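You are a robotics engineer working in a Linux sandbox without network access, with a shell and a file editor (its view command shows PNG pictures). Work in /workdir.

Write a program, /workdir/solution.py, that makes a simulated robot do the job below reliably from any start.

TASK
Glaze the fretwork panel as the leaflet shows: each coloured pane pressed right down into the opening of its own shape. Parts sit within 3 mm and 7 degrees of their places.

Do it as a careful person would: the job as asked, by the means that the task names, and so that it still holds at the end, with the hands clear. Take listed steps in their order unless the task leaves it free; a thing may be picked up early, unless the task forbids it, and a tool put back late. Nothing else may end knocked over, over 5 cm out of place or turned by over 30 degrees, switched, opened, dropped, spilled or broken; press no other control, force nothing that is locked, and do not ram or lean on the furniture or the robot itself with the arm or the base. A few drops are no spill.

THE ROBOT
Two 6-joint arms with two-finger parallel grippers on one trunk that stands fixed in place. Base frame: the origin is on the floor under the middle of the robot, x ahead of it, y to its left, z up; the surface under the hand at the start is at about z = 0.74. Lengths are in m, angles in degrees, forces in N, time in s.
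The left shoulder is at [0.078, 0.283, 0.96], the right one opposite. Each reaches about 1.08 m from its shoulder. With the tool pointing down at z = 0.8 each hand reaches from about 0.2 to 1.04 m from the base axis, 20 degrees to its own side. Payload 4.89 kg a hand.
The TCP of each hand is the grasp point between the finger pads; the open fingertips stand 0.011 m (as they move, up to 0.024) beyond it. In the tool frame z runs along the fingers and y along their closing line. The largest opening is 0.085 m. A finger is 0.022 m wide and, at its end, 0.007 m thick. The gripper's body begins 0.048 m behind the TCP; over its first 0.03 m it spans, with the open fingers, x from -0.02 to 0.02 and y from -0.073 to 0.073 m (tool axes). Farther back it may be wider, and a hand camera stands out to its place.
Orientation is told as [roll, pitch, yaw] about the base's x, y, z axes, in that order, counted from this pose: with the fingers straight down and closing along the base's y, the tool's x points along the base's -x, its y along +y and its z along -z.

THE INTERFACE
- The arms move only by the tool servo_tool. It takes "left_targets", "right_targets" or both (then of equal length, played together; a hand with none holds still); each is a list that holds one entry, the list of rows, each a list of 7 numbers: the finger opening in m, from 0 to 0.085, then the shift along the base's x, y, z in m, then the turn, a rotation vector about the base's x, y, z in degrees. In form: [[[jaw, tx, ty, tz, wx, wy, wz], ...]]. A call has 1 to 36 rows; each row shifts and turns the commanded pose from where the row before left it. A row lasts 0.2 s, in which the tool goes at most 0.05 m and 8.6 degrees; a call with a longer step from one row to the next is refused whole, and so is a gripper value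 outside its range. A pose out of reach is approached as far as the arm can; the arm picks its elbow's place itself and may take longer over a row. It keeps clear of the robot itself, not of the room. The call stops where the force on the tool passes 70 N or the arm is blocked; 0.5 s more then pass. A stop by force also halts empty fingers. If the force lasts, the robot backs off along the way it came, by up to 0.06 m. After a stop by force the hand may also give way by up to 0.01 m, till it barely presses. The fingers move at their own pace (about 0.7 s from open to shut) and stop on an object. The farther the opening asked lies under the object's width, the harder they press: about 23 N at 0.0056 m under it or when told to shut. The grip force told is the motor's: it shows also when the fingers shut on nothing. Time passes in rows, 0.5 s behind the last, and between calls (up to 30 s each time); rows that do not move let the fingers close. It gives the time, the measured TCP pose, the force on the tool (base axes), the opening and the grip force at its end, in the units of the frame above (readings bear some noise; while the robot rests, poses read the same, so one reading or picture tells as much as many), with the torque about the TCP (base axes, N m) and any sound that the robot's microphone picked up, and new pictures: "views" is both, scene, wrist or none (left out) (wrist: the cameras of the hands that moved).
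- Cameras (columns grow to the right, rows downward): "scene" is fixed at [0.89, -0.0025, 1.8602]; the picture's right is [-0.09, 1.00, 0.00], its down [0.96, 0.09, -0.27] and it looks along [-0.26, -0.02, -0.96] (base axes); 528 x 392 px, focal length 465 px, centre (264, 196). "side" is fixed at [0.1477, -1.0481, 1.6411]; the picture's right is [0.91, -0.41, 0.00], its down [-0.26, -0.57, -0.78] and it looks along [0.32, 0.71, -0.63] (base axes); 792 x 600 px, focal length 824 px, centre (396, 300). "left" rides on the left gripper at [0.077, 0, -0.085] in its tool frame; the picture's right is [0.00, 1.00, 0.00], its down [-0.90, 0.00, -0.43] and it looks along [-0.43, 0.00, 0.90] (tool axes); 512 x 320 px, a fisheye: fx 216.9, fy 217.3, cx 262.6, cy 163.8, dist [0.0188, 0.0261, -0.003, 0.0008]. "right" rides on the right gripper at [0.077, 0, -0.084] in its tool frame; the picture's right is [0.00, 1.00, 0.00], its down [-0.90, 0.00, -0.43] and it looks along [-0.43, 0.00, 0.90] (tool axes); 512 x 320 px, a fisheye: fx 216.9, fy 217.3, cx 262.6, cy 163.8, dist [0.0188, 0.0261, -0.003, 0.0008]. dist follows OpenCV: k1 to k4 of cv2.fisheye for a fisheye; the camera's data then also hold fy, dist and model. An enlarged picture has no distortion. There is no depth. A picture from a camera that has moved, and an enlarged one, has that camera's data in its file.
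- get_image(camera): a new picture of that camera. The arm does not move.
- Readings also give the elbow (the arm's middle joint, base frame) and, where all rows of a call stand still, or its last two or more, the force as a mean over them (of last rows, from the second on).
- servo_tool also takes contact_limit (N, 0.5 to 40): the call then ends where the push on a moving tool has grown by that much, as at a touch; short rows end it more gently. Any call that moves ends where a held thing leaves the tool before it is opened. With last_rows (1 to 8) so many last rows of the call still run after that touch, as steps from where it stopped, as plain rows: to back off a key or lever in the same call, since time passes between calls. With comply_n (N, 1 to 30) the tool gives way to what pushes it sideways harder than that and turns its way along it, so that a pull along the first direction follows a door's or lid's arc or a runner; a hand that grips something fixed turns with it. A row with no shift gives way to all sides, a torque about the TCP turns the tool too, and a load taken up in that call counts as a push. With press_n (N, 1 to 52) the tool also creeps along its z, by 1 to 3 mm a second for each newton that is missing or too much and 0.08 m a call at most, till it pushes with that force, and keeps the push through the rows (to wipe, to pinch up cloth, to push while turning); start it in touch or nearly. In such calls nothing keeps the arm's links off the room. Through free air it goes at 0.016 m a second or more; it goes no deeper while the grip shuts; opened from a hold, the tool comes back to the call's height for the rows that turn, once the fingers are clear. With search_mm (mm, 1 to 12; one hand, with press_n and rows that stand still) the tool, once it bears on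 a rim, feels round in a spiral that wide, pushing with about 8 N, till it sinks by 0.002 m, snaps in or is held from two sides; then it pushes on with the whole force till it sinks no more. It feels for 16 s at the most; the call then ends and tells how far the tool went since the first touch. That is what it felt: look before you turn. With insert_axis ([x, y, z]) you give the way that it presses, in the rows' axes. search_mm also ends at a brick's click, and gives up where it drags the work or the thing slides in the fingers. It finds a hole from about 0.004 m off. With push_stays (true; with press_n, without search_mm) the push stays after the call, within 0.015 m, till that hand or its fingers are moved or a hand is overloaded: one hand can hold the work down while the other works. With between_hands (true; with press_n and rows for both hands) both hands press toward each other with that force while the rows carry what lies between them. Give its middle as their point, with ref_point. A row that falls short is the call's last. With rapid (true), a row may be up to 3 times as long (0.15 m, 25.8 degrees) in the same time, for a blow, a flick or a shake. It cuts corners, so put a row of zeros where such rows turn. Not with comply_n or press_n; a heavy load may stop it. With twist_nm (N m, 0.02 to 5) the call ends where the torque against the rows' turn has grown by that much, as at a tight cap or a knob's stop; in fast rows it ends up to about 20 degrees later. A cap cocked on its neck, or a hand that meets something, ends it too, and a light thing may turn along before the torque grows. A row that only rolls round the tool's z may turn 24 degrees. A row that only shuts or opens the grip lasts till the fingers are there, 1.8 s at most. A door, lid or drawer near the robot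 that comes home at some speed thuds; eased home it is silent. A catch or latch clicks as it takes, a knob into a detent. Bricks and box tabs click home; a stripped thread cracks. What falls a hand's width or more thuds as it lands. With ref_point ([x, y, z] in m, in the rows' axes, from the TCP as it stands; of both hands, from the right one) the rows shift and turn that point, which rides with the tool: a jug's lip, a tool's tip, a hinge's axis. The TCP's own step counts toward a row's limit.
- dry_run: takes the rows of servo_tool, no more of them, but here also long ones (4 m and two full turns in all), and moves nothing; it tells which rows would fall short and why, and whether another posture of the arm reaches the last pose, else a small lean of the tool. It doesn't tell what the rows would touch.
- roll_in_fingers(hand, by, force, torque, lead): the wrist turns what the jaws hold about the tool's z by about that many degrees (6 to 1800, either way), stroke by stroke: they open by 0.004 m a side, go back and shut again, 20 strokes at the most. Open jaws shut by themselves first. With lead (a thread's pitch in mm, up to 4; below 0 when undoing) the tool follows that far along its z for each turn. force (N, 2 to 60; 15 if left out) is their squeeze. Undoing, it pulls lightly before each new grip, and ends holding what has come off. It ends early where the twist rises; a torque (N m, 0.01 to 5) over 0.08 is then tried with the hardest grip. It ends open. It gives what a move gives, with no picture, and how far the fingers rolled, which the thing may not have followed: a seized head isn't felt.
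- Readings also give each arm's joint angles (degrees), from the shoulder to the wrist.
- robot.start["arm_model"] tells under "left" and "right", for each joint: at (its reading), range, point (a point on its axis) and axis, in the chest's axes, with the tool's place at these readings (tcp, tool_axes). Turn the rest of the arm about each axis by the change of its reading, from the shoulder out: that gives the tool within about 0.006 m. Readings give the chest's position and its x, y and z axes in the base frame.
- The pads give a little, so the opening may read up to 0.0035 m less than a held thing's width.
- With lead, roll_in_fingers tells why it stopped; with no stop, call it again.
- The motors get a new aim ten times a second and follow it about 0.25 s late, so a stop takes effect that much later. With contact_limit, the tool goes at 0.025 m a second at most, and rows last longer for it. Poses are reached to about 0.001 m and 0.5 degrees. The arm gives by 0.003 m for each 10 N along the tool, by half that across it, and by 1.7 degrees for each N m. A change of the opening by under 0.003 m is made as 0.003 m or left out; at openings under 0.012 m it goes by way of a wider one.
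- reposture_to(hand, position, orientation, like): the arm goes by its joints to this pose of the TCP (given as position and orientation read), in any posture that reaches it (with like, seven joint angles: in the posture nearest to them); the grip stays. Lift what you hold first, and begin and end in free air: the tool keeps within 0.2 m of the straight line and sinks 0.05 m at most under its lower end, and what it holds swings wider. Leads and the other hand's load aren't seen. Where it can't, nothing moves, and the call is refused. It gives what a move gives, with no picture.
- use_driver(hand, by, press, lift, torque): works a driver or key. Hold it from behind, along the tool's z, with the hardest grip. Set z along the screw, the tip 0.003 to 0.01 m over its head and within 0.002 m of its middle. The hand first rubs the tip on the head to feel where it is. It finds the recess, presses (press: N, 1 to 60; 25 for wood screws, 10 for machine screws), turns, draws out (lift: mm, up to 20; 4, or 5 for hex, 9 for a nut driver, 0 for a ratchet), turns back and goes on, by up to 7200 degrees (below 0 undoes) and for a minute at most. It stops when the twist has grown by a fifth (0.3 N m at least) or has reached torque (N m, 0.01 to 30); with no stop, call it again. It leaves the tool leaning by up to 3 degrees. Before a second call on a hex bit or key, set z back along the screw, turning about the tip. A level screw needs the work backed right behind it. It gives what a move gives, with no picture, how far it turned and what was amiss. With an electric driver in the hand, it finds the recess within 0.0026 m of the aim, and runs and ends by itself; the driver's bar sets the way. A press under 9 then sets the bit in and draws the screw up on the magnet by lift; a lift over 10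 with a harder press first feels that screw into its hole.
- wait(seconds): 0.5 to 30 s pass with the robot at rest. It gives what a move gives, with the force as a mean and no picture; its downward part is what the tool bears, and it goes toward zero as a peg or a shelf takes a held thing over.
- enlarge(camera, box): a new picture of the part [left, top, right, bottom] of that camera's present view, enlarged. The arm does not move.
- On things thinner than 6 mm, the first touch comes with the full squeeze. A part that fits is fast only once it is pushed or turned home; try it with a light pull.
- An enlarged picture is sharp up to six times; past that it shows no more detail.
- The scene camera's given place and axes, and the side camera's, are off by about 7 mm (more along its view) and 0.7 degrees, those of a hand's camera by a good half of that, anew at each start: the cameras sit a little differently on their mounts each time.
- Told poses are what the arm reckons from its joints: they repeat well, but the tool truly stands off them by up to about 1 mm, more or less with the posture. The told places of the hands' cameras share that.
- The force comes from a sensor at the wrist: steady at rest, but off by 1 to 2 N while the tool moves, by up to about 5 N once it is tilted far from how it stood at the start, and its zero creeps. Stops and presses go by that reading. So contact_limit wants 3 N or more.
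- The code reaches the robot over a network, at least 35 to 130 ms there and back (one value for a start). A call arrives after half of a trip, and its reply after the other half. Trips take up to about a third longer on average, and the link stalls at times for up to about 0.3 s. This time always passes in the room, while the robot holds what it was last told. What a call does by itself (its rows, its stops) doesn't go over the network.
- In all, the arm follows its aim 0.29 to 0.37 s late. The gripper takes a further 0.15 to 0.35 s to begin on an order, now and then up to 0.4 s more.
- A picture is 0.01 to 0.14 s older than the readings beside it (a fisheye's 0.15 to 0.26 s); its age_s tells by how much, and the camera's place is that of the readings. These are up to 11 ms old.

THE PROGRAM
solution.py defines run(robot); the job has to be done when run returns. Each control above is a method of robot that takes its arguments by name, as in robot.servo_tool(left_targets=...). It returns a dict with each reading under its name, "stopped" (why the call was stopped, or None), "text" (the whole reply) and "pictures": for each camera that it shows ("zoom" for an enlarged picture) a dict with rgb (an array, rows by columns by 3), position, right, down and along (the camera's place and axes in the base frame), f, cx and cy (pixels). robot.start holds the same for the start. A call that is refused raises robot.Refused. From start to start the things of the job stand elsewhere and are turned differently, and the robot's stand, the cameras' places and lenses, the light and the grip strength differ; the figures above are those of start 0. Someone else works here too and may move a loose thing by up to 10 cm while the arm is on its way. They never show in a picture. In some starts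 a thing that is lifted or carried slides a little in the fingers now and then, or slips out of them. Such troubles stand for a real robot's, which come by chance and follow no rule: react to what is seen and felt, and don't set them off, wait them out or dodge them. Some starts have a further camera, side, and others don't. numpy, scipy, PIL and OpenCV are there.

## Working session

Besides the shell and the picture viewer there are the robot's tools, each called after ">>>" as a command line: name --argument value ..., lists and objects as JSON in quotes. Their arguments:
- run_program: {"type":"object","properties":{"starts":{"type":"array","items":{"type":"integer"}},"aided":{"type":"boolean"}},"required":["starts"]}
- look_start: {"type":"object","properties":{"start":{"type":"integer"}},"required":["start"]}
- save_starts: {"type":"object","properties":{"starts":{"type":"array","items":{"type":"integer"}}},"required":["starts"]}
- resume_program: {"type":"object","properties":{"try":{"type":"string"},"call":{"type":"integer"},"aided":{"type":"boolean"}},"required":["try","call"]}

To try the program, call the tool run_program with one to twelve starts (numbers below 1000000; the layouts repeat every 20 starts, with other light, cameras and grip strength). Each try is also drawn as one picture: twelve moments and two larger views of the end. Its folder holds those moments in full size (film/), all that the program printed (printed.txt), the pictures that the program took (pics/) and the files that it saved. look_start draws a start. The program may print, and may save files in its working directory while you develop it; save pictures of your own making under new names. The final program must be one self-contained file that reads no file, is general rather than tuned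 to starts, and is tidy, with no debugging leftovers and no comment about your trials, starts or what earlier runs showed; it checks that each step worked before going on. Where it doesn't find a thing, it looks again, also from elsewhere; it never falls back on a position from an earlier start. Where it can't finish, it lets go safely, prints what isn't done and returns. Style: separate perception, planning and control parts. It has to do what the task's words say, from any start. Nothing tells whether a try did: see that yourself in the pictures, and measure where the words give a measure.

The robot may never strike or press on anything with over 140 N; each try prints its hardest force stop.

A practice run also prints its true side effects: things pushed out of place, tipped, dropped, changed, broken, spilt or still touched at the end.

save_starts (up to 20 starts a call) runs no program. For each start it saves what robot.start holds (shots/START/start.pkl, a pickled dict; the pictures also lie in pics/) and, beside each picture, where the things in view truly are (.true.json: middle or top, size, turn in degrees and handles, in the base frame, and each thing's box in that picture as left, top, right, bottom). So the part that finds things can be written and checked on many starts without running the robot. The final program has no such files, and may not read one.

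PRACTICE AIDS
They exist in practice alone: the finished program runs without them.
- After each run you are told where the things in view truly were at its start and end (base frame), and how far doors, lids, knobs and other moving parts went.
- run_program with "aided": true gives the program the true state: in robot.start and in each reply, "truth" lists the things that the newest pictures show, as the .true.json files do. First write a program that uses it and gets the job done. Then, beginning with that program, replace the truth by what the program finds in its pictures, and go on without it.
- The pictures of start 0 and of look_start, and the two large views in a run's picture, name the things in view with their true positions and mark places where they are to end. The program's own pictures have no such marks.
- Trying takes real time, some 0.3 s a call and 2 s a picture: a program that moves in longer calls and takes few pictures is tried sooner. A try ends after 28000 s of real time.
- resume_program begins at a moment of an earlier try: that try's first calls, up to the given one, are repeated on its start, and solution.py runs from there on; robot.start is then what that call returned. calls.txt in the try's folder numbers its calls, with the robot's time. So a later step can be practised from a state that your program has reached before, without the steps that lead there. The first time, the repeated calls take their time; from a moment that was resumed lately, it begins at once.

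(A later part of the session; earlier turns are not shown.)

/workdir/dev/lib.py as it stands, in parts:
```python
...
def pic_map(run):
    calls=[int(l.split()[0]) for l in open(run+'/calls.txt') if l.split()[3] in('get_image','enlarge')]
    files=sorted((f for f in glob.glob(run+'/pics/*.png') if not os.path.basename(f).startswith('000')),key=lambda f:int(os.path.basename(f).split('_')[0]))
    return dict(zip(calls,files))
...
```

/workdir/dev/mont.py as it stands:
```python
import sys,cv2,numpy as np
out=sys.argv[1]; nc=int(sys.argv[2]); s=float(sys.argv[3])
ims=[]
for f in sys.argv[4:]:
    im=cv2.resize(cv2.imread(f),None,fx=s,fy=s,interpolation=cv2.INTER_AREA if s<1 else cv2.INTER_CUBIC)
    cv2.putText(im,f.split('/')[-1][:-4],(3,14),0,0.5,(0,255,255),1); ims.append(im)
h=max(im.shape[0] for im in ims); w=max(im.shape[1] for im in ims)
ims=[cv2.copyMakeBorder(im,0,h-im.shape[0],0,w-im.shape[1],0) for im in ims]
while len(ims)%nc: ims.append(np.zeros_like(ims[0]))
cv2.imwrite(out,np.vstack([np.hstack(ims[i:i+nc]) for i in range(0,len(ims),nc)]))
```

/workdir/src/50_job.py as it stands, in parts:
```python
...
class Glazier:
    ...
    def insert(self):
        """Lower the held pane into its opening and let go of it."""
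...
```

>>> run_program --starts '[1000,1001,1002,1003,1004,1005,1006,1007,1008,1009]'

```text
start 1000: the program ran to its end; ended at 788 s after 388 calls; force stops 0; side effects: none; picture: runs/015_start1000/film.png
truly, at the start (base frame, m): fretwork panel middle [0.745, -0.043, 0.752], turned -91.0 degrees; blue pane middle [0.726, -0.262, 0.75], turned -144.0 degrees; yellow pane middle [0.803, -0.374, 0.75], turned 90.0 degrees; teal pane middle [0.527, -0.315, 0.75], turned -52.0 degrees; pink pane middle [0.667, 0.321, 0.75], turned -77.0 degrees; teal pane middle [0.695, -0.36, 0.75], turned -84.0 degrees; pink pane middle [0.682, 0.434, 0.75], turned 84.0 degrees; blue pane middle [0.842, -0.262, 0.75], turned -14.0 degrees; yellow pane middle [0.581, -0.49, 0.75], turned 165.0 degrees; yellow pane middle [0.547, 0.192, 0.75], turned -104.0 degrees; blue pane middle [0.645, 0.21, 0.75], turned -88.0 degrees; pink pane middle [0.903, 0.25, 0.75], turned -94.0 degrees; teal pane middle [0.817, 0.229, 0.75], turned 179.0 degrees; pink pane middle [0.698, -0.496, 0.75], turned -29.0 degrees; teal pane middle [0.811, 0.354, 0.75], turned 155.0 degrees; yellow pane middle [0.723, 0.174, 0.75], turned -107.0 degrees
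truly, at the end (base frame, m): fretwork panel middle [0.745, -0.043, 0.752], turned -91.0 degrees; blue pane middle [0.664, 0.058, 0.766], turned -91.0 degrees; yellow pane middle [0.664, -0.023, 0.766], turned -91.0 degrees; teal pane middle [0.658, -0.101, 0.766], turned -91.0 degrees; pink pane middle [0.654, -0.161, 0.766], turned -92.0 degrees; teal pane middle [0.719, 0.06, 0.766], turned -91.0 degrees; pink pane middle [0.72, -0.025, 0.766], turned -91.0 degrees; blue pane middle [0.721, -0.098, 0.766], turned -91.0 degrees; yellow pane middle [0.715, -0.157, 0.766], turned -91.0 degrees; yellow pane middle [0.791, 0.061, 0.766], turned -91.0 degrees; blue pane middle [0.767, -0.007, 0.766], turned -91.0 degrees; pink pane middle [0.778, -0.086, 0.766], turned -91.0 degrees; teal pane middle [0.777, -0.159, 0.766], turned -91.0 degrees; pink pane middle [0.833, 0.072, 0.766], turned -91.0 degrees; teal pane middle [0.828, 0.005, 0.766], turned -91.0 degrees; yellow pane middle [0.822, -0.066, 0.766], turned -91.0 degrees
The pink pane of step 4: the fingers didn't shut on it.
All panes are pressed into their openings.

start 1001: the program ran to its end; ended at 847 s after 438 calls; force stops 0; side effects: none; picture: runs/015_start1001/film.png
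truly, at the start (base frame, m): fretwork panel middle [0.659, 0.061, 0.752], turned -85.0 degrees; blue pane middle [0.625, -0.164, 0.75], turned -148.0 degrees; yellow pane middle [0.686, -0.257, 0.75], turned -45.0 degrees; teal pane middle [0.367, -0.251, 0.75], turned 126.0 degrees; pink pane middle [0.516, 0.401, 0.75], turned -73.0 degrees; teal pane middle [0.584, -0.257, 0.75], turned -89.0 degrees; pink pane middle [0.409, 0.437, 0.75], turned -87.0 degrees; blue pane middle [0.758, -0.158, 0.75], turned 1.0 degrees; yellow pane middle [0.449, -0.346, 0.75], turned -122.0 degrees; yellow pane middle [0.521, 0.29, 0.75], turned -34.0 degrees; blue pane middle [0.622, 0.374, 0.75], turned -61.0 degrees; pink pane middle [0.734, 0.374, 0.75], turned -107.0 degrees; teal pane middle [0.756, 0.284, 0.75], turned -152.0 degrees; pink pane middle [0.68, -0.393, 0.75], turned 11.0 degrees; teal pane middle [0.671, 0.473, 0.75], turned -117.0 degrees; yellow pane middle [0.627, 0.28, 0.75], turned -123.0 degrees
truly, at the end (base frame, m): fretwork panel middle [0.659, 0.061, 0.752], turned -85.0 degrees; blue pane middle [0.567, 0.153, 0.766], turned -85.0 degrees; yellow pane middle [0.574, 0.073, 0.766], turned -85.0 degrees; teal pane middle [0.578, -0.006, 0.766], turned -85.0 degrees; pink pane middle [0.58, -0.064, 0.766], turned -85.0 degrees; teal pane middle [0.621, 0.161, 0.766], turned -85.0 degrees; pink pane middle [0.632, 0.077, 0.766], turned -85.0 degrees; blue pane middle [0.641, 0.005, 0.766], turned -84.0 degrees; yellow pane middle [0.641, -0.055, 0.766], turned -85.0 degrees; yellow pane middle [0.693, 0.171, 0.766], turned -84.0 degrees; blue pane middle [0.676, 0.1, 0.766], turned -84.0 degrees; pink pane middle [0.696, 0.022, 0.766],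 turned -85.0 degrees; teal pane middle [0.702, -0.049, 0.766], turned -85.0 degrees; pink pane middle [0.734, 0.186, 0.766], turned -86.0 degrees; teal pane middle [0.735, 0.118, 0.766], turned -85.0 degrees; yellow pane middle [0.737, 0.047, 0.766], turned -85.0 degrees
The yellow pane of step 2: stopped in row 5 (left hand): the held thing left the tool; the commanded pose is now the measured one.
The yellow pane of step 3: stopped in row 5 (left hand): the held thing left the tool; the commanded pose is now the measured one.
The yellow pane of step 5: stopped in row 5 (right hand): the held thing left the tool; the commanded pose is now the measured one.
All panes are pressed into their openings.

start 1002: the program ran to its end; ended at 789 s after 419 calls; force stops 0; side effects: none; picture: runs/015_start1002/film.png
truly, at the start (base frame, m): fretwork panel middle [0.76, -0.146, 0.752], turned -92.0 degrees; blue pane middle [0.778, -0.368, 0.75], turned -143.0 degrees; yellow pane middle [1.009, -0.422, 0.75], turned -9.0 degrees; teal pane middle [0.614, -0.392, 0.75], turned -121.0 degrees; pink pane middle [0.547, 0.14, 0.75], turned -129.0 degrees; teal pane middle [0.804, -0.481, 0.75], turned -77.0 degrees; pink pane middle [0.694, 0.3, 0.75], turned 68.0 degrees; blue pane middle [0.919, -0.382, 0.75], turned -12.0 degrees; yellow pane middle [0.664, -0.574, 0.75], turned -95.0 degrees; yellow pane middle [0.645, 0.07, 0.75], turned -47.0 degrees; blue pane middle [0.795, 0.167, 0.75], turned -75.0 degrees; pink pane middle [0.912, 0.192, 0.75], turned -115.0 degrees; teal pane middle [0.868, 0.084, 0.75], turned -171.0 degrees; pink pane middle [0.794, -0.584, 0.75], turned -89.0 degrees; teal pane middle [0.853, 0.3, 0.75],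 turned -98.0 degrees; yellow pane middle [0.787, 0.065, 0.75], turned -120.0 degrees
truly, at the end (base frame, m): fretwork panel middle [0.76, -0.146, 0.752], turned -92.0 degrees; blue pane middle [0.679, -0.044, 0.766], turned -92.0 degrees; yellow pane middle [0.678, -0.125, 0.766], turned -92.0 degrees; teal pane middle [0.672, -0.203, 0.766], turned -91.0 degrees; pink pane middle [0.666, -0.261, 0.766], turned -92.0 degrees; teal pane middle [0.734, -0.043, 0.766], turned -92.0 degrees; pink pane middle [0.734, -0.127, 0.766], turned -92.0 degrees; blue pane middle [0.734, -0.2, 0.766], turned -91.0 degrees; yellow pane middle [0.728, -0.259, 0.766], turned -92.0 degrees; yellow pane middle [0.807, -0.041, 0.766], turned -91.0 degrees; blue pane middle [0.781, -0.11, 0.766], turned -91.0 degrees; pink pane middle [0.792, -0.189, 0.766], turned -92.0 degrees; teal pane middle [0.79, -0.262, 0.766], turned -92.0 degrees; pink pane middle [0.848, -0.031, 0.766], turned -92.0 degrees; teal pane middle [0.843, -0.099, 0.766], turned -92.0 degrees; yellow pane middle [0.836, -0.169, 0.766], turned -92.0 degrees
The yellow pane of step 3: the fingers didn't shut on it.
All panes are pressed into their openings.

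start 1003: the program ran to its end; ended at 2194 s after 1086 calls; force stops 0; side effects: none; picture: runs/015_start1003/film.png
truly, at the start (base frame, m): fretwork panel middle [0.763, 0.019, 0.752], turned -89.0 degrees; blue pane middle [0.749, -0.202, 0.75], turned -129.0 degrees; yellow pane middle [0.938, -0.313, 0.75], turned -107.0 degrees; teal pane middle [0.532, -0.282, 0.75], turned 0.0 degrees; pink pane middle [0.605, 0.336, 0.75], turned -54.0 degrees; teal pane middle [0.771, -0.307, 0.75], turned -80.0 degrees; pink pane middle [0.693, 0.446, 0.75], turned -69.0 degrees; blue pane middle [0.852, -0.235, 0.75], turned -13.0 degrees; yellow pane middle [0.692, -0.403, 0.75], turned -152.0 degrees; yellow pane middle [0.615, 0.244, 0.75], turned -58.0 degrees; blue pane middle [0.76, 0.344, 0.75], turned -74.0 degrees; pink pane middle [0.876, 0.327, 0.75], turned -90.0 degrees; teal pane middle [0.879, 0.242, 0.75], turned -149.0 degrees; pink pane middle [0.847, -0.343, 0.75], turned -135.0 degrees; teal pane middle [0.859, 0.438, 0.75], turned -124.0 degrees; yellow pane middle [0.767, 0.231, 0.75], turned -118.0 degrees
truly, at the end (base frame, m): fretwork panel middle [0.763, 0.019, 0.752], turned -89.0 degrees; blue pane middle [0.677, 0.118, 0.766], turned -89.0 degrees; yellow pane middle [0.679, 0.037, 0.766], turned -89.0 degrees; teal pane middle [0.679, -0.041, 0.766], turned -89.0 degrees; pink pane middle [0.676, -0.102, 0.766], turned -89.0 degrees; teal pane middle [0.732, 0.121, 0.766], turned -88.0 degrees; pink pane middle [0.736, 0.036, 0.766], turned -90.0 degrees; blue pane middle [0.741, -0.036, 0.766], turned -89.0 degrees; yellow pane middle [0.738, -0.096, 0.766], turned -88.0 degrees; yellow pane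 middle [0.804, 0.127, 0.766], turned -89.0 degrees; blue pane middle [0.784, 0.056, 0.766], turned -89.0 degrees; pink pane middle [0.799, -0.021, 0.766], turned -89.0 degrees; teal pane middle [0.799, -0.093, 0.766], turned -89.0 degrees; pink pane middle [0.845, 0.137, 0.766], turned -88.0 degrees; teal pane middle [0.844, 0.071, 0.766], turned -89.0 degrees; yellow pane middle [0.841, 0.0, 0.766], turned -89.0 degrees
The teal pane of step 3: stopped in row 6 (left hand): the held thing left the tool; the commanded pose is now the measured one.
The teal pane of step 3: stopped in row 5 (right hand): the held thing left the tool; the commanded pose is now the measured one.
The teal pane of step 3: stopped in row 9 (right hand): the held thing left the tool; the commanded pose is now the measured one.
The pink pane of step 3: it has slid too far in the fingers.
The pink pane of step 3: it has slid too far in the fingers.
The pink pane of step 3: it has slid too far in the fingers.
The pink pane of step 3: it has slid too far in the fingers.
The pink pane of step 3: it has slid too far in the fingers.
The pink pane of step 3: it has slid too far in the fingers.
The pink pane of step 3: it has slid too far in the fingers.
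The pink pane of step 3: stopped in row 6 (left hand): the held thing left the tool; the commanded pose is now the measured one.
The pink pane of step 3: it has slid too far in the fingers.
The pink pane of step 3: it has slid too far in the fingers.
The pink pane of step 3: it has slid too far in the fingers.
The pink pane of step 3: stopped in row 5 (left hand): the held thing left the tool; the commanded pose is now the measured one.
All panes are pressed into their openings.

start 1004: the program ran to its end; ended at 783 s after 394 calls; force stops 0; side effects: none; picture: runs/015_start1004/film.png
truly, at the start (base frame, m): fretwork panel middle [0.657, -0.043, 0.752], turned -94.0 degrees; blue pane middle [0.675, -0.264, 0.75], turned -148.0 degrees; yellow pane middle [0.797, -0.375, 0.75], turned -43.0 degrees; teal pane middle [0.475, -0.364, 0.75], turned -81.0 degrees; pink pane middle [0.562, 0.277, 0.75], turned -89.0 degrees; teal pane middle [0.687, -0.363, 0.75], turned -79.0 degrees; pink pane middle [0.505, 0.387, 0.75], turned -81.0 degrees; blue pane middle [0.785, -0.269, 0.75], turned 2.0 degrees; yellow pane middle [0.593, -0.513, 0.75], turned -16.0 degrees; yellow pane middle [0.47, 0.117, 0.75], turned -75.0 degrees; blue pane middle [0.653, 0.293, 0.75], turned -53.0 degrees; pink pane middle [0.765, 0.32, 0.75], turned -118.0 degrees; teal pane middle [0.755, 0.161, 0.75], turned -171.0 degrees; pink pane middle [0.718, -0.488, 0.75], turned -32.0 degrees; teal pane middle [0.712, 0.431, 0.75], turned 129.0 degrees; yellow pane middle [0.672, 0.173, 0.75], turned -118.0 degrees
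truly, at the end (base frame, m): fretwork panel middle [0.657, -0.043, 0.752], turned -94.0 degrees; blue pane middle [0.582, 0.063, 0.766], turned -94.0 degrees; yellow pane middle [0.576, -0.018, 0.766], turned -94.0 degrees; teal pane middle [0.566, -0.095, 0.766], turned -94.0 degrees; pink pane middle [0.559, -0.155, 0.766], turned -94.0 degrees; teal pane middle [0.637, 0.061, 0.766], turned -94.0 degrees; pink pane middle [0.633, -0.025, 0.766], turned -95.0 degrees; blue pane middle [0.63, -0.097, 0.766], turned -94.0 degrees; yellow pane middle [0.622, -0.154, 0.766], turned -94.0 degrees; yellow pane middle [0.709, 0.06, 0.766], turned -94.0 degrees; blue pane middle [0.681, -0.008, 0.766], turned -94.0 degrees; pink pane middle [0.688, -0.088, 0.766], turned -94.0 degrees; teal pane middle [0.682, -0.159, 0.766], turned -94.0 degrees; pink pane middle [0.752, 0.068, 0.766], turned -94.0 degrees; teal pane middle [0.743, 0.001, 0.766], turned -94.0 degrees; yellow pane middle [0.733, -0.07, 0.766], turned -95.0 degrees
The blue pane of step 3: the fingers didn't shut on it.
All panes are pressed into their openings.

start 1005: the program ran to its end; ended at 901 s after 451 calls; force stops 0; side effects: none; picture: runs/015_start1005/film.png
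truly, at the start (base frame, m): fretwork panel middle [0.788, -0.139, 0.752], turned -86.0 degrees; blue pane middle [0.776, -0.389, 0.75], turned -159.0 degrees; yellow pane middle [0.884, -0.454, 0.75], turned -86.0 degrees; teal pane middle [0.512, -0.357, 0.75], turned 164.0 degrees; pink pane middle [0.667, 0.217, 0.75], turned -104.0 degrees; teal pane middle [0.783, -0.488, 0.75], turned -74.0 degrees; pink pane middle [0.75, 0.309, 0.75], turned 63.0 degrees; blue pane middle [0.869, -0.347, 0.75], turned -10.0 degrees; yellow pane middle [0.648, -0.533, 0.75], turned -147.0 degrees; yellow pane middle [0.627, 0.111, 0.75], turned -92.0 degrees; blue pane middle [0.819, 0.2, 0.75], turned -53.0 degrees; pink pane middle [0.931, 0.184, 0.75], turned -133.0 degrees; teal pane middle [0.858, 0.07, 0.75], turned -170.0 degrees; pink pane middle [0.827, -0.608, 0.75], turned 63.0 degrees; teal pane middle [0.844, 0.291, 0.75], turned -113.0 degrees; yellow pane middle [0.767, 0.081, 0.75], turned -118.0 degrees
truly, at the end (base frame, m): fretwork panel middle [0.788, -0.139, 0.752], turned -86.0 degrees; blue pane middle [0.698, -0.044, 0.766], turned -86.0 degrees; yellow pane middle [0.704, -0.126, 0.766], turned -86.0 degrees; teal pane middle [0.706, -0.204, 0.766], turned -86.0 degrees; pink pane middle [0.708, -0.263, 0.766], turned -86.0 degrees; teal pane middle [0.753, -0.039, 0.766], turned -86.0 degrees; pink pane middle [0.761, -0.123, 0.766], turned -86.0 degrees; blue pane middle [0.769, -0.195, 0.766], turned -86.0 degrees; yellow pane middle [0.768, -0.255, 0.766], turned -86.0 degrees; yellow pane middle [0.824, -0.029, 0.766], turned -86.0 degrees; blue pane middle [0.807, -0.1, 0.766], turned -86.0 degrees; pink pane middle [0.824, -0.179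, 0.766], turned -86.0 degrees; teal pane middle [0.829, -0.25, 0.766], turned -86.0 degrees; pink pane middle [0.864, -0.015, 0.766], turned -86.0 degrees; teal pane middle [0.866, -0.084, 0.766], turned -86.0 degrees; yellow pane middle [0.867, -0.154, 0.766], turned -86.0 degrees
The pink pane of step 2: the fingers found its top 5 mm over its place.
All panes are pressed into their openings.

start 1006: the program ran to its end; ended at 1217 s after 608 calls; force stops 0; side effects: none; picture: runs/015_start1006/film.png
truly, at the start (base frame, m): fretwork panel middle [0.856, -0.003, 0.752], turned -92.0 degrees; blue pane middle [0.825, -0.214, 0.75], turned -148.0 degrees; yellow pane middle [1.022, -0.281, 0.75], turned -78.0 degrees; teal pane middle [0.695, -0.283, 0.75], turned -120.0 degrees; pink pane middle [0.715, 0.363, 0.75], turned -70.0 degrees; teal pane middle [0.841, -0.323, 0.75], turned -89.0 degrees; pink pane middle [0.737, 0.456, 0.75], turned -66.0 degrees; blue pane middle [0.946, -0.218, 0.75], turned -4.0 degrees; yellow pane middle [0.692, -0.397, 0.75], turned -108.0 degrees; yellow pane middle [0.661, 0.127, 0.75], turned -74.0 degrees; blue pane middle [0.831, 0.329, 0.75], turned -55.0 degrees; pink pane middle [0.942, 0.321, 0.75], turned -104.0 degrees; teal pane middle [0.947, 0.215, 0.75], turned -145.0 degrees; pink pane middle [0.93, -0.37, 0.75], turned -26.0 degrees; teal pane middle [0.87, 0.433, 0.75], turned -102.0 degrees; yellow pane middle [0.828, 0.221, 0.75], turned -129.0 degrees
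truly, at the end (base frame, m): fretwork panel middle [0.856, -0.003, 0.752], turned -92.0 degrees; blue pane middle [0.775, 0.099, 0.766], turned -92.0 degrees; yellow pane middle [0.774, 0.019, 0.766], turned -91.0 degrees; teal pane middle [0.768, -0.061, 0.766], turned -92.0 degrees; pink pane middle [0.763, -0.119, 0.766], turned -92.0 degrees; teal pane middle [0.832, 0.099, 0.766], turned -92.0 degrees; pink pane middle [0.83, 0.015, 0.766], turned -92.0 degrees; blue pane middle [0.832, -0.058, 0.766], turned -92.0 degrees; yellow pane middle [0.824, -0.117, 0.766], turned -92.0 degrees; yellow pane middle [0.903, 0.102, 0.766], turned -92.0 degrees; blue pane middle [0.877, 0.033, 0.766], turned -92.0 degrees; pink pane middle [0.888, -0.046, 0.766], turned -92.0 degrees; teal pane middle [0.886, -0.118, 0.766], turned -91.0 degrees; pink pane middle [0.945, 0.111, 0.766], turned -92.0 degrees; teal pane middle [0.938, 0.045, 0.766], turned -92.0 degrees; yellow pane middle [0.933, -0.026, 0.766], turned -92.0 degrees
The blue pane of step 2: stopped in row 6 (right hand): the held thing left the tool; the commanded pose is now the measured one.
The teal pane of step 2: the fingers didn't shut on it.
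The pink pane of step 3: it won't go into its opening.
The pink pane of step 3: it won't go into its opening.
The teal pane of step 4: stopped in row 5 (right hand): the held thing left the tool; the commanded pose is now the measured one.
All panes are pressed into their openings.

start 1007: the program ran to its end; ended at 833 s after 416 calls; force stops 0; side effects: none; picture: runs/015_start1007/film.png
truly, at the start (base frame, m): fretwork panel middle [0.77, -0.103, 0.752], turned -88.0 degrees; blue pane middle [0.78, -0.312, 0.75], turned -147.0 degrees; yellow pane middle [0.962, -0.382, 0.75], turned -105.0 degrees; teal pane middle [0.591, -0.431, 0.75], turned -118.0 degrees; pink pane middle [0.631, 0.238, 0.75], turned -88.0 degrees; teal pane middle [0.759, -0.406, 0.75], turned -83.0 degrees; pink pane middle [0.754, 0.313, 0.75], turned 87.0 degrees; blue pane middle [0.873, -0.31, 0.75], turned -30.0 degrees; yellow pane middle [0.651, -0.521, 0.75], turned -119.0 degrees; yellow pane middle [0.678, 0.126, 0.75], turned -104.0 degrees; blue pane middle [0.765, 0.212, 0.75], turned -60.0 degrees; pink pane middle [0.947, 0.231, 0.75], turned -122.0 degrees; teal pane middle [0.87, 0.11, 0.75], turned -169.0 degrees; pink pane middle [0.841, -0.457, 0.75], turned -92.0 degrees; teal pane middle [0.859, 0.301, 0.75], turned -100.0 degrees; yellow pane middle [0.786, 0.115, 0.75], turned -120.0 degrees
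truly, at the end (base frame, m): fretwork panel middle [0.77, -0.103, 0.752], turned -88.0 degrees; blue pane middle [0.683, -0.005, 0.766], turned -88.0 degrees; yellow pane middle [0.686, -0.087, 0.766], turned -87.0 degrees; teal pane middle [0.686, -0.165, 0.766], turned -88.0 degrees; pink pane middle [0.685, -0.224, 0.766], turned -88.0 degrees; teal pane middle [0.739, -0.002, 0.766], turned -88.0 degrees; pink pane middle [0.745, -0.086, 0.766], turned -88.0 degrees; blue pane middle [0.749, -0.158, 0.766], turned -87.0 degrees; yellow pane middle [0.747, -0.218, 0.766], turned -88.0 degrees; yellow pane middle [0.81, 0.005, 0.766], turned -88.0 degrees; blue pane middle [0.79, -0.065, 0.766], turned -88.0 degrees; pink pane middle [0.805, -0.144, 0.766], turned -87.0 degrees; teal pane middle [0.81, -0.216, 0.766], turned -88.0 degrees; pink pane middle [0.852, 0.017, 0.766], turned -87.0 degrees; teal pane middle [0.85, -0.049, 0.766], turned -88.0 degrees; yellow pane middle [0.849, -0.12, 0.766], turned -88.0 degrees
The yellow pane of step 2: stopped in row 5 (right hand): the held thing left the tool; the commanded pose is now the measured one.
All panes are pressed into their openings.

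start 1008: the program ran to its end; ended at 887 s after 445 calls; force stops 0; side effects: none; picture: runs/015_start1008/film.png
truly, at the start (base frame, m): fretwork panel middle [0.614, 0.056, 0.752], turned -87.0 degrees; blue pane middle [0.619, -0.162, 0.75], turned -143.0 degrees; yellow pane middle [0.733, -0.299, 0.75], turned -73.0 degrees; teal pane middle [0.524, -0.255, 0.75], turned -76.0 degrees; pink pane middle [0.412, 0.267, 0.75], turned -108.0 degrees; teal pane middle [0.633, -0.256, 0.75], turned -83.0 degrees; pink pane middle [0.468, 0.502, 0.75], turned -69.0 degrees; blue pane middle [0.718, -0.188, 0.75], turned -13.0 degrees; yellow pane middle [0.531, -0.374, 0.75], turned -145.0 degrees; yellow pane middle [0.511, 0.287, 0.75], turned -69.0 degrees; blue pane middle [0.633, 0.377, 0.75], turned -69.0 degrees; pink pane middle [0.728, 0.366, 0.75], turned -131.0 degrees; teal pane middle [0.722, 0.266, 0.75], turned -75.0 degrees; pink pane middle [0.642, -0.354, 0.75], turned -1.0 degrees; teal pane middle [0.681, 0.475, 0.75], turned 100.0 degrees; yellow pane middle [0.62, 0.273, 0.75], turned -111.0 degrees
truly, at the end (base frame, m): fretwork panel middle [0.614, 0.056, 0.752], turned -87.0 degrees; blue pane middle [0.526, 0.152, 0.766], turned -87.0 degrees; yellow pane middle [0.53, 0.072, 0.766], turned -87.0 degrees; teal pane middle [0.531, -0.007, 0.766], turned -87.0 degrees; pink pane middle [0.53, -0.067, 0.766], turned -87.0 degrees; teal pane middle [0.581, 0.156, 0.766], turned -87.0 degrees; pink pane middle [0.587, 0.073, 0.766], turned -87.0 degrees; blue pane middle [0.594, 0.001, 0.766], turned -87.0 degrees; yellow pane middle [0.592, -0.059, 0.766], turned -87.0 degrees; yellow pane middle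 [0.654, 0.165, 0.766], turned -87.0 degrees; blue pane middle [0.633, 0.094, 0.766], turned -87.0 degrees; pink pane middle [0.65, 0.016, 0.766], turned -87.0 degrees; teal pane middle [0.653, -0.055, 0.766], turned -87.0 degrees; pink pane middle [0.694, 0.178, 0.766], turned -87.0 degrees; teal pane middle [0.693, 0.111, 0.766], turned -87.0 degrees; yellow pane middle [0.692, 0.04, 0.766], turned -87.0 degrees
The teal pane of step 3: it isn't where it was.
The blue pane of step 3: stopped in row 5 (left hand): the held thing left the tool; the commanded pose is now the measured one.
The blue pane of step 5: stopped in row 5 (left hand): the held thing left the tool; the commanded pose is now the measured one.
All panes are pressed into their openings.

start 1009: the program ran to its end; ended at 811 s after 395 calls; force stops 0; side effects: none; picture: runs/015_start1009/film.png
truly, at the start (base frame, m): fretwork panel middle [0.782, 0.052, 0.752], turned -95.0 degrees; blue pane middle [0.775, -0.164, 0.75], turned -148.0 degrees; yellow pane middle [0.973, -0.26, 0.75], turned -5.0 degrees; teal pane middle [0.676, -0.228, 0.75], turned -59.0 degrees; pink pane middle [0.692, 0.374, 0.75], turned -65.0 degrees; teal pane middle [0.775, -0.266, 0.75], turned -90.0 degrees; pink pane middle [0.664, 0.516, 0.75], turned -77.0 degrees; blue pane middle [0.903, -0.185, 0.75], turned 7.0 degrees; yellow pane middle [0.553, -0.282, 0.75], turned -154.0 degrees; yellow pane middle [0.596, 0.23, 0.75], turned -67.0 degrees; blue pane middle [0.82, 0.394, 0.75], turned -74.0 degrees; pink pane middle [0.906, 0.387, 0.75], turned -101.0 degrees; teal pane middle [0.862, 0.265, 0.75], turned -130.0 degrees; pink pane middle [0.891, -0.31, 0.75], turned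 -51.0 degrees; teal pane middle [0.864, 0.509, 0.75], turned 14.0 degrees; yellow pane middle [0.773, 0.277, 0.75], turned -114.0 degrees
truly, at the end (base frame, m): fretwork panel middle [0.782, 0.052, 0.752], turned -95.0 degrees; blue pane middle [0.707, 0.159, 0.766], turned -95.0 degrees; yellow pane middle [0.702, 0.077, 0.766], turned -95.0 degrees; teal pane middle [0.69, 0.0, 0.766], turned -95.0 degrees; pink pane middle [0.683, -0.059, 0.766], turned -95.0 degrees; teal pane middle [0.762, 0.156, 0.766], turned -95.0 degrees; pink pane middle [0.757, 0.071, 0.766], turned -96.0 degrees; blue pane middle [0.754, -0.001, 0.766], turned -95.0 degrees; yellow pane middle [0.744, -0.06, 0.766], turned -95.0 degrees; yellow pane middle [0.835, 0.154, 0.766], turned -95.0 degrees; blue pane middle [0.805, 0.088, 0.766], turned -95.0 degrees; pink pane middle [0.812, 0.007, 0.766], turned -95.0 degrees; teal pane middle [0.805, -0.065, 0.766], turned -95.0 degrees; pink pane middle [0.876, 0.161, 0.766], turned -95.0 degrees; teal pane middle [0.867, 0.096, 0.766], turned -95.0 degrees; yellow pane middle [0.857, 0.025, 0.766], turned -95.0 degrees
The teal pane of step 2: the fingers didn't shut on it.
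All panes are pressed into their openings.
```

View /workdir/runs/015_start1003/film.png

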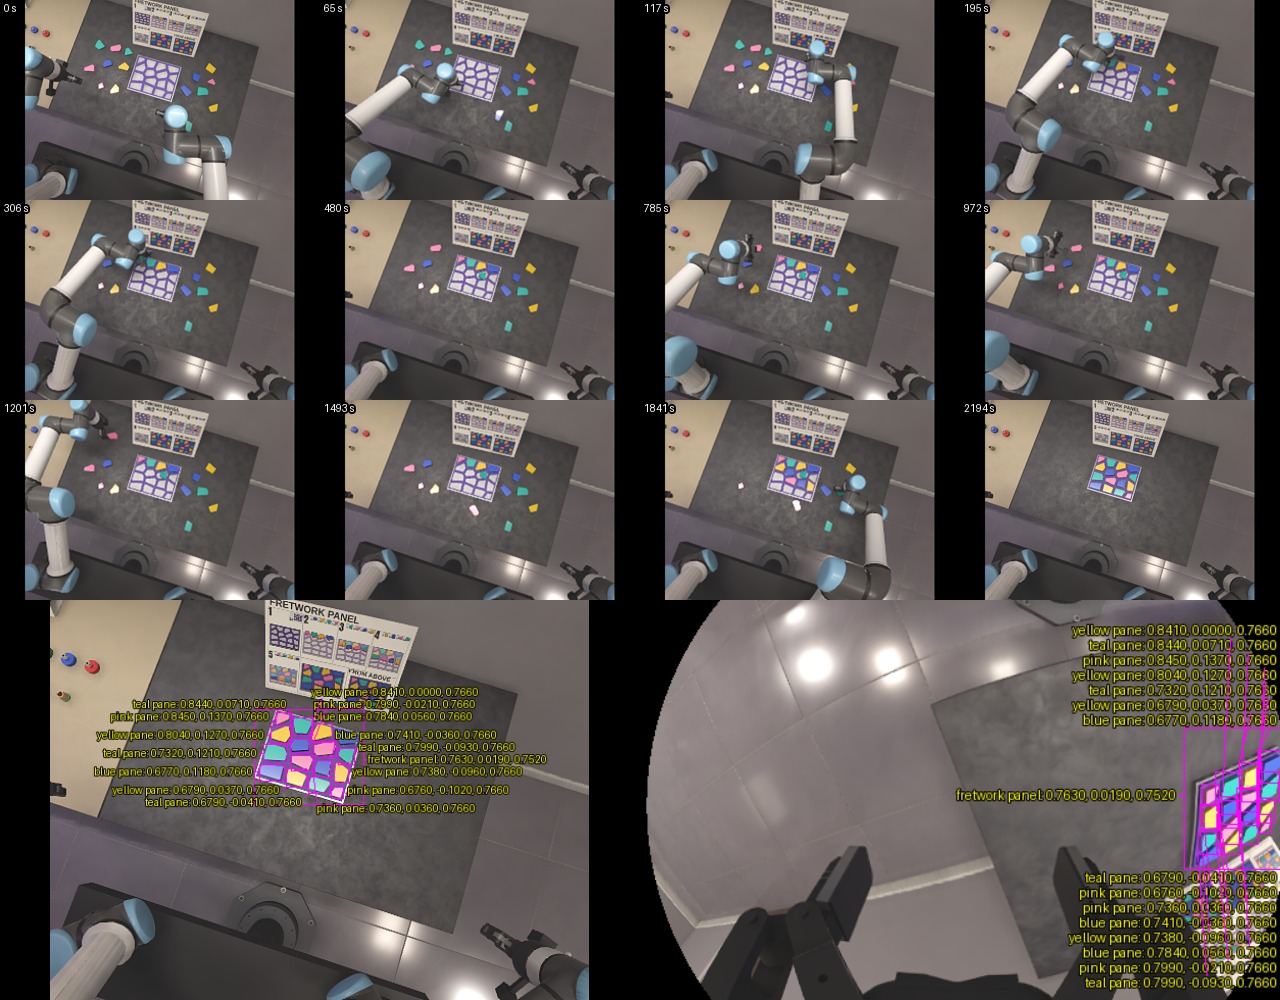

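```bash
cd /workdir && ls runs/015_start1003 && head -30 runs/015_start1003/calls.txt | cut -c1-220 && cat dev/lib.py && ls runs/015_start1003/pics | wc -l
```

```text
calls.txt
film
film.png
pics
printed.txt
solution.py
1 4.9 s servo_tool
2 8.2 s servo_tool
3 8.2 s get_image
4 10.5 s servo_tool
5 10.5 s get_image
6 16.7 s servo_tool
7 21.4 s servo_tool
8 21.4 s enlarge
9 25.4 s servo_tool
10 25.5 s enlarge
11 27.9 s servo_tool
12 27.9 s enlarge
13 32.3 s servo_tool
14 32.4 s enlarge
15 37.2 s servo_tool
16 41.9 s servo_tool
17 41.9 s enlarge
18 45.9 s servo_tool
19 46.0 s enlarge
20 48.4 s servo_tool
21 48.5 s enlarge
22 52.9 s servo_tool
23 53.0 s enlarge
24 57.3 s servo_tool
25 57.3 s get_image
26 62.1 s servo_tool
27 64.9 s servo_tool
28 66.6 s servo_tool
29 69.3 s servo_tool
30 70.4 s servo_tool
import sys,glob,json,re,os
import numpy as np, cv2
from PIL import Image
def load_solution():
    ns={'__name__':'sol'}
    src=''.join(open(f).read() for f in sorted(glob.glob('/workdir/src/[0-9]*.py')))
    import types
    m=types.ModuleType('sol'); sys.modules['sol']=m
    exec(compile(src,'/workdir/solution.py','exec'),m.__dict__)
    return m
def pic_map(run):
    calls=[int(l.split()[0]) for l in open(run+'/calls.txt') if l.split()[3] in('get_image','enlarge')]
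    files=sorted((f for f in glob.glob(run+'/pics/*.png') if not os.path.basename(f).startswith('000')),key=lambda f:int(os.path.basename(f).split('_')[0]))
    return dict(zip(calls,files))
def picture(f):
    d=json.load(open(f[:-4]+'.json'))
    d['rgb']=np.array(Image.open(f).convert('RGB'))
    return d
if __name__=='__main__':
    m=pic_map(sys.argv[1])
    print(' '.join(m[int(c)] for c in sys.argv[2:]))
584
```

```bash
cd /workdir && python - <<'EOF'
import sys; sys.path.insert(0,'dev')
from lib import *
run='runs/015_start1003'
m=pic_map(run)
t={int(l.split()[0]):float(l.split()[1]) for l in open(run+'/calls.txt')}
for c,f in m.items():
    if 700<t[c]<1000:
        d=json.load(open(f[:-4]+'.json'))
        print(c,t[c],os.path.basename(f),np.round(d['position'],3),round(d['f']))
EOF
```

```text
333 702.0 379_zoom.png [0.717 0.315 0.974] 575
335 706.5 382_zoom.png [0.768 0.283 1.002] 637
337 717.0 384_zoom.png [0.934 0.374 0.906] 803
343 728.7 390_zoom.png [ 0.8   -0.018  0.917] 402
345 730.7 392_zoom.png [0.852 0.03  0.917] 561
352 739.4 399_zoom.png [ 0.8   -0.019  0.917] 404
354 741.4 401_zoom.png [0.853 0.031 0.918] 564
361 750.7 409_zoom.png [ 0.781 -0.04   0.934] 437
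363 752.7 411_zoom.png [0.834 0.008 0.934] 557
372 775.0 420_zoom.png [0.727 0.032 1.03 ] 298
374 778.5 422_zoom.png [0.774 0.318 1.167] 307
376 781.0 424_zoom.png [0.841 0.32  1.026] 670
378 785.2 427_zoom.png [0.764 0.352 1.003] 616
380 789.6 429_zoom.png [0.717 0.315 0.974] 576
382 794.0 431_zoom.png [0.769 0.28  1.002] 640
384 804.7 433_zoom.png [0.934 0.374 0.906] 809
390 816.4 439_zoom.png [ 0.802 -0.019  0.918] 404
392 818.4 441_zoom.png [0.854 0.029 0.918] 565
399 827.1 449_zoom.png [ 0.8   -0.021  0.919] 404
401 829.1 451_zoom.png [0.854 0.03  0.918] 565
406 835.9 456_zoom.png [ 0.782 -0.041  0.934] 440
408 837.9 458_zoom.png [0.835 0.008 0.933] 554
417 860.4 467_zoom.png [0.728 0.033 1.029] 298
419 863.8 469_zoom.png [0.774 0.317 1.167] 307
421 866.2 471_zoom.png [0.84  0.321 1.027] 679
423 870.5 473_zoom.png [0.764 0.353 1.001] 609
425 874.9 476_zoom.png [0.716 0.316 0.975] 575
427 879.3 478_zoom.png [0.767 0.283 1.001] 634
429 885.4 480_zoom.png [0.842 0.295 0.919] 823
435 896.9 486_zoom.png [ 0.76  -0.075  0.934] 436
437 898.7 488_zoom.png [ 0.755 -0.058  0.933] 592
444 907.4 495_zoom.png [ 0.76  -0.075  0.934] 436
446 909.1 497_zoom.png [ 0.755 -0.058  0.934] 597
454 918.8 505_zoom.png [ 0.728 -0.045  0.914] 398
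456 920.6 507_zoom.png [ 0.737 -0.076  0.914] 585
464 930.6 516_zoom.png [ 0.706 -0.069  0.888] 361
466 932.4 518_zoom.png [ 0.719 -0.092  0.888] 580
475 953.1 527_zoom.png [0.727 0.033 1.03 ] 300
477 956.6 529_zoom.png [0.775 0.318 1.167] 306
479 959.0 531_zoom.png [0.841 0.319 1.027] 684
481 963.0 533_zoom.png [0.764 0.353 1.002] 608
483 967.5 535_zoom.png [0.718 0.315 0.975] 575
485 971.9 538_zoom.png [0.769 0.28  1.002] 639
487 978.2 540_zoom.png [0.842 0.294 0.919] 823
493 989.7 546_zoom.png [ 0.76  -0.074  0.933] 439
495 991.5 548_zoom.png [ 0.757 -0.058  0.932] 588
501 999.5 554_zoom.png [ 0.76  -0.074  0.934] 439
```

```bash
cd /workdir && P=runs/015_start1003/pics && python dev/mont.py /tmp/m1.png 4 0.5 $P/{424,427,429,431,433,439,441,449,451,456,458,467,480,486,488,495,497,505,507,518}_zoom.png
```

```text
(no output)
```

View /tmp/m1.png

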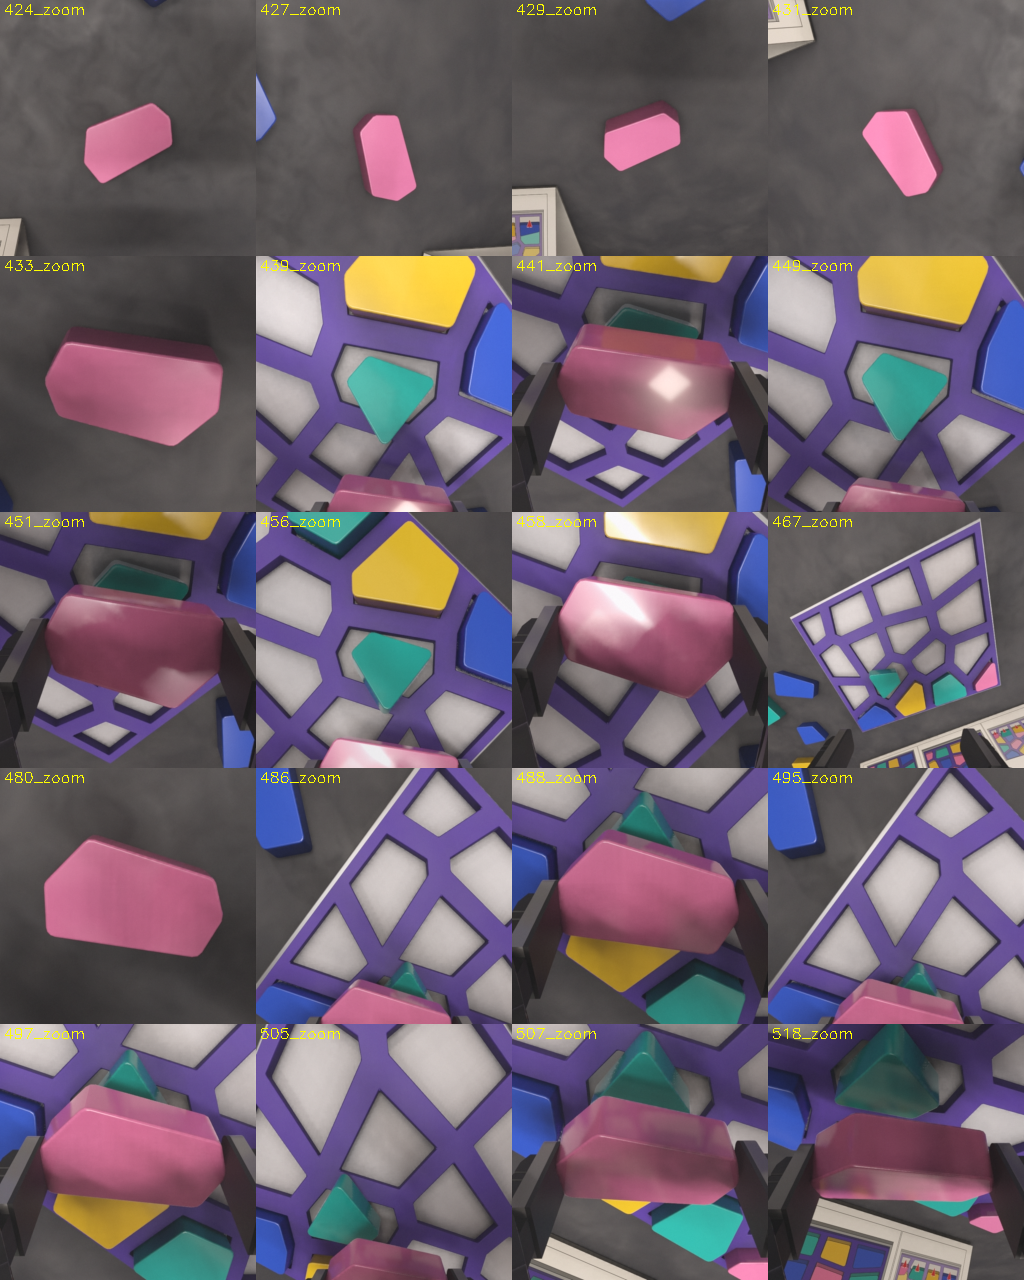

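```bash
cd /workdir && python - <<'EOF'
import sys; sys.path.insert(0,'dev')
from lib import *
run='runs/015_start1003'
m=pic_map(run)
t={int(l.split()[0]):float(l.split()[1]) for l in open(run+'/calls.txt')}
for c,f in m.items():
    if 240<t[c]<560 or 1480<t[c]<1500:
        d=json.load(open(f[:-4]+'.json'))
        print(c,t[c],os.path.basename(f),np.round(d['position'],3),round(d['f']))
EOF
```

```text
122 248.2 150_zoom.png [0.887 0.141 0.953] 1287
125 259.2 153_zoom.png [0.842 0.31  0.911] 1097
135 276.1 165_zoom.png [0.728 0.032 1.03 ] 298
137 278.6 167_zoom.png [0.742 0.079 1.166] 304
139 281.4 169_zoom.png [0.821 0.151 1.027] 612
141 285.7 171_zoom.png [0.754 0.197 1.002] 667
143 290.1 174_zoom.png [0.7   0.171 0.973] 573
145 294.5 176_zoom.png [0.742 0.128 1.001] 551
147 300.2 178_zoom.png [0.785 0.098 0.948] 1052
157 321.9 189_zoom.png [0.728 0.033 1.03 ] 300
160 330.5 193_zoom.png [ 0.507 -0.069  1.175] 321
162 332.9 195_zoom.png [ 0.528 -0.061  1.028] 519
164 337.1 197_zoom.png [ 0.445 -0.059  1.002] 498
166 341.5 199_zoom.png [ 0.413 -0.113  0.973] 509
168 345.9 202_zoom.png [ 0.475 -0.123  1.003] 571
170 354.0 204_zoom.png [0.499 0.007 0.912] 1108
181 377.2 216_zoom.png [0.729 0.032 1.03 ] 298
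184 386.0 220_zoom.png [ 0.666 -0.096  1.175] 322
186 388.8 222_zoom.png [ 0.536 -0.059  1.027] 518
188 393.1 224_zoom.png [ 0.453 -0.058  1.001] 497
190 397.6 226_zoom.png [ 0.421 -0.11   0.974] 515
192 402.0 228_zoom.png [ 0.483 -0.122  1.001] 571
194 406.6 231_zoom.png [ 0.576 -0.124  0.91 ] 1050
205 431.1 243_zoom.png [0.727 0.032 1.03 ] 298
208 440.1 246_zoom.png [ 0.682 -0.061  1.167] 307
210 442.8 248_zoom.png [ 0.754 -0.038  1.027] 541
212 447.0 250_zoom.png [ 0.672 -0.03   1.004] 513
214 451.4 252_zoom.png [ 0.636 -0.08   0.975] 536
216 455.8 255_zoom.png [ 0.694 -0.096  1.002] 613
218 465.9 257_zoom.png [0.853 0.032 0.929] 1084
221 475.4 260_zoom.png [ 0.726 -0.002  0.936] 1094
224 484.9 264_zoom.png [0.852 0.031 0.927] 1064
227 494.3 267_zoom.png [ 0.725 -0.004  0.936] 1097
230 503.8 270_zoom.png [0.853 0.031 0.927] 1064
233 513.3 274_zoom.png [ 0.723 -0.004  0.936] 1097
236 522.8 277_zoom.png [0.853 0.031 0.928] 1075
239 532.3 280_zoom.png [ 0.725 -0.005  0.938] 1097
242 541.8 284_zoom.png [0.852 0.031 0.928] 1074
245 551.5 287_zoom.png [ 0.724 -0.004  0.938] 1108
247 555.0 289_zoom.png [0.818 0.278 0.904] 807
732 1480.8 792_zoom.png [ 0.414 -0.113  0.974] 508
734 1485.2 794_zoom.png [ 0.474 -0.124  1.003] 577
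737 1497.9 798_zoom.png [ 0.487 -0.028  0.906] 806
```

```bash
cd /workdir && P=runs/015_start1003/pics && python dev/mont.py /tmp/m1.png 4 0.5 $P/{243,246,248,250,252,255,257,260,264,267,169,178,195,204,222,231}_zoom.png
```

```text
(no output)
```

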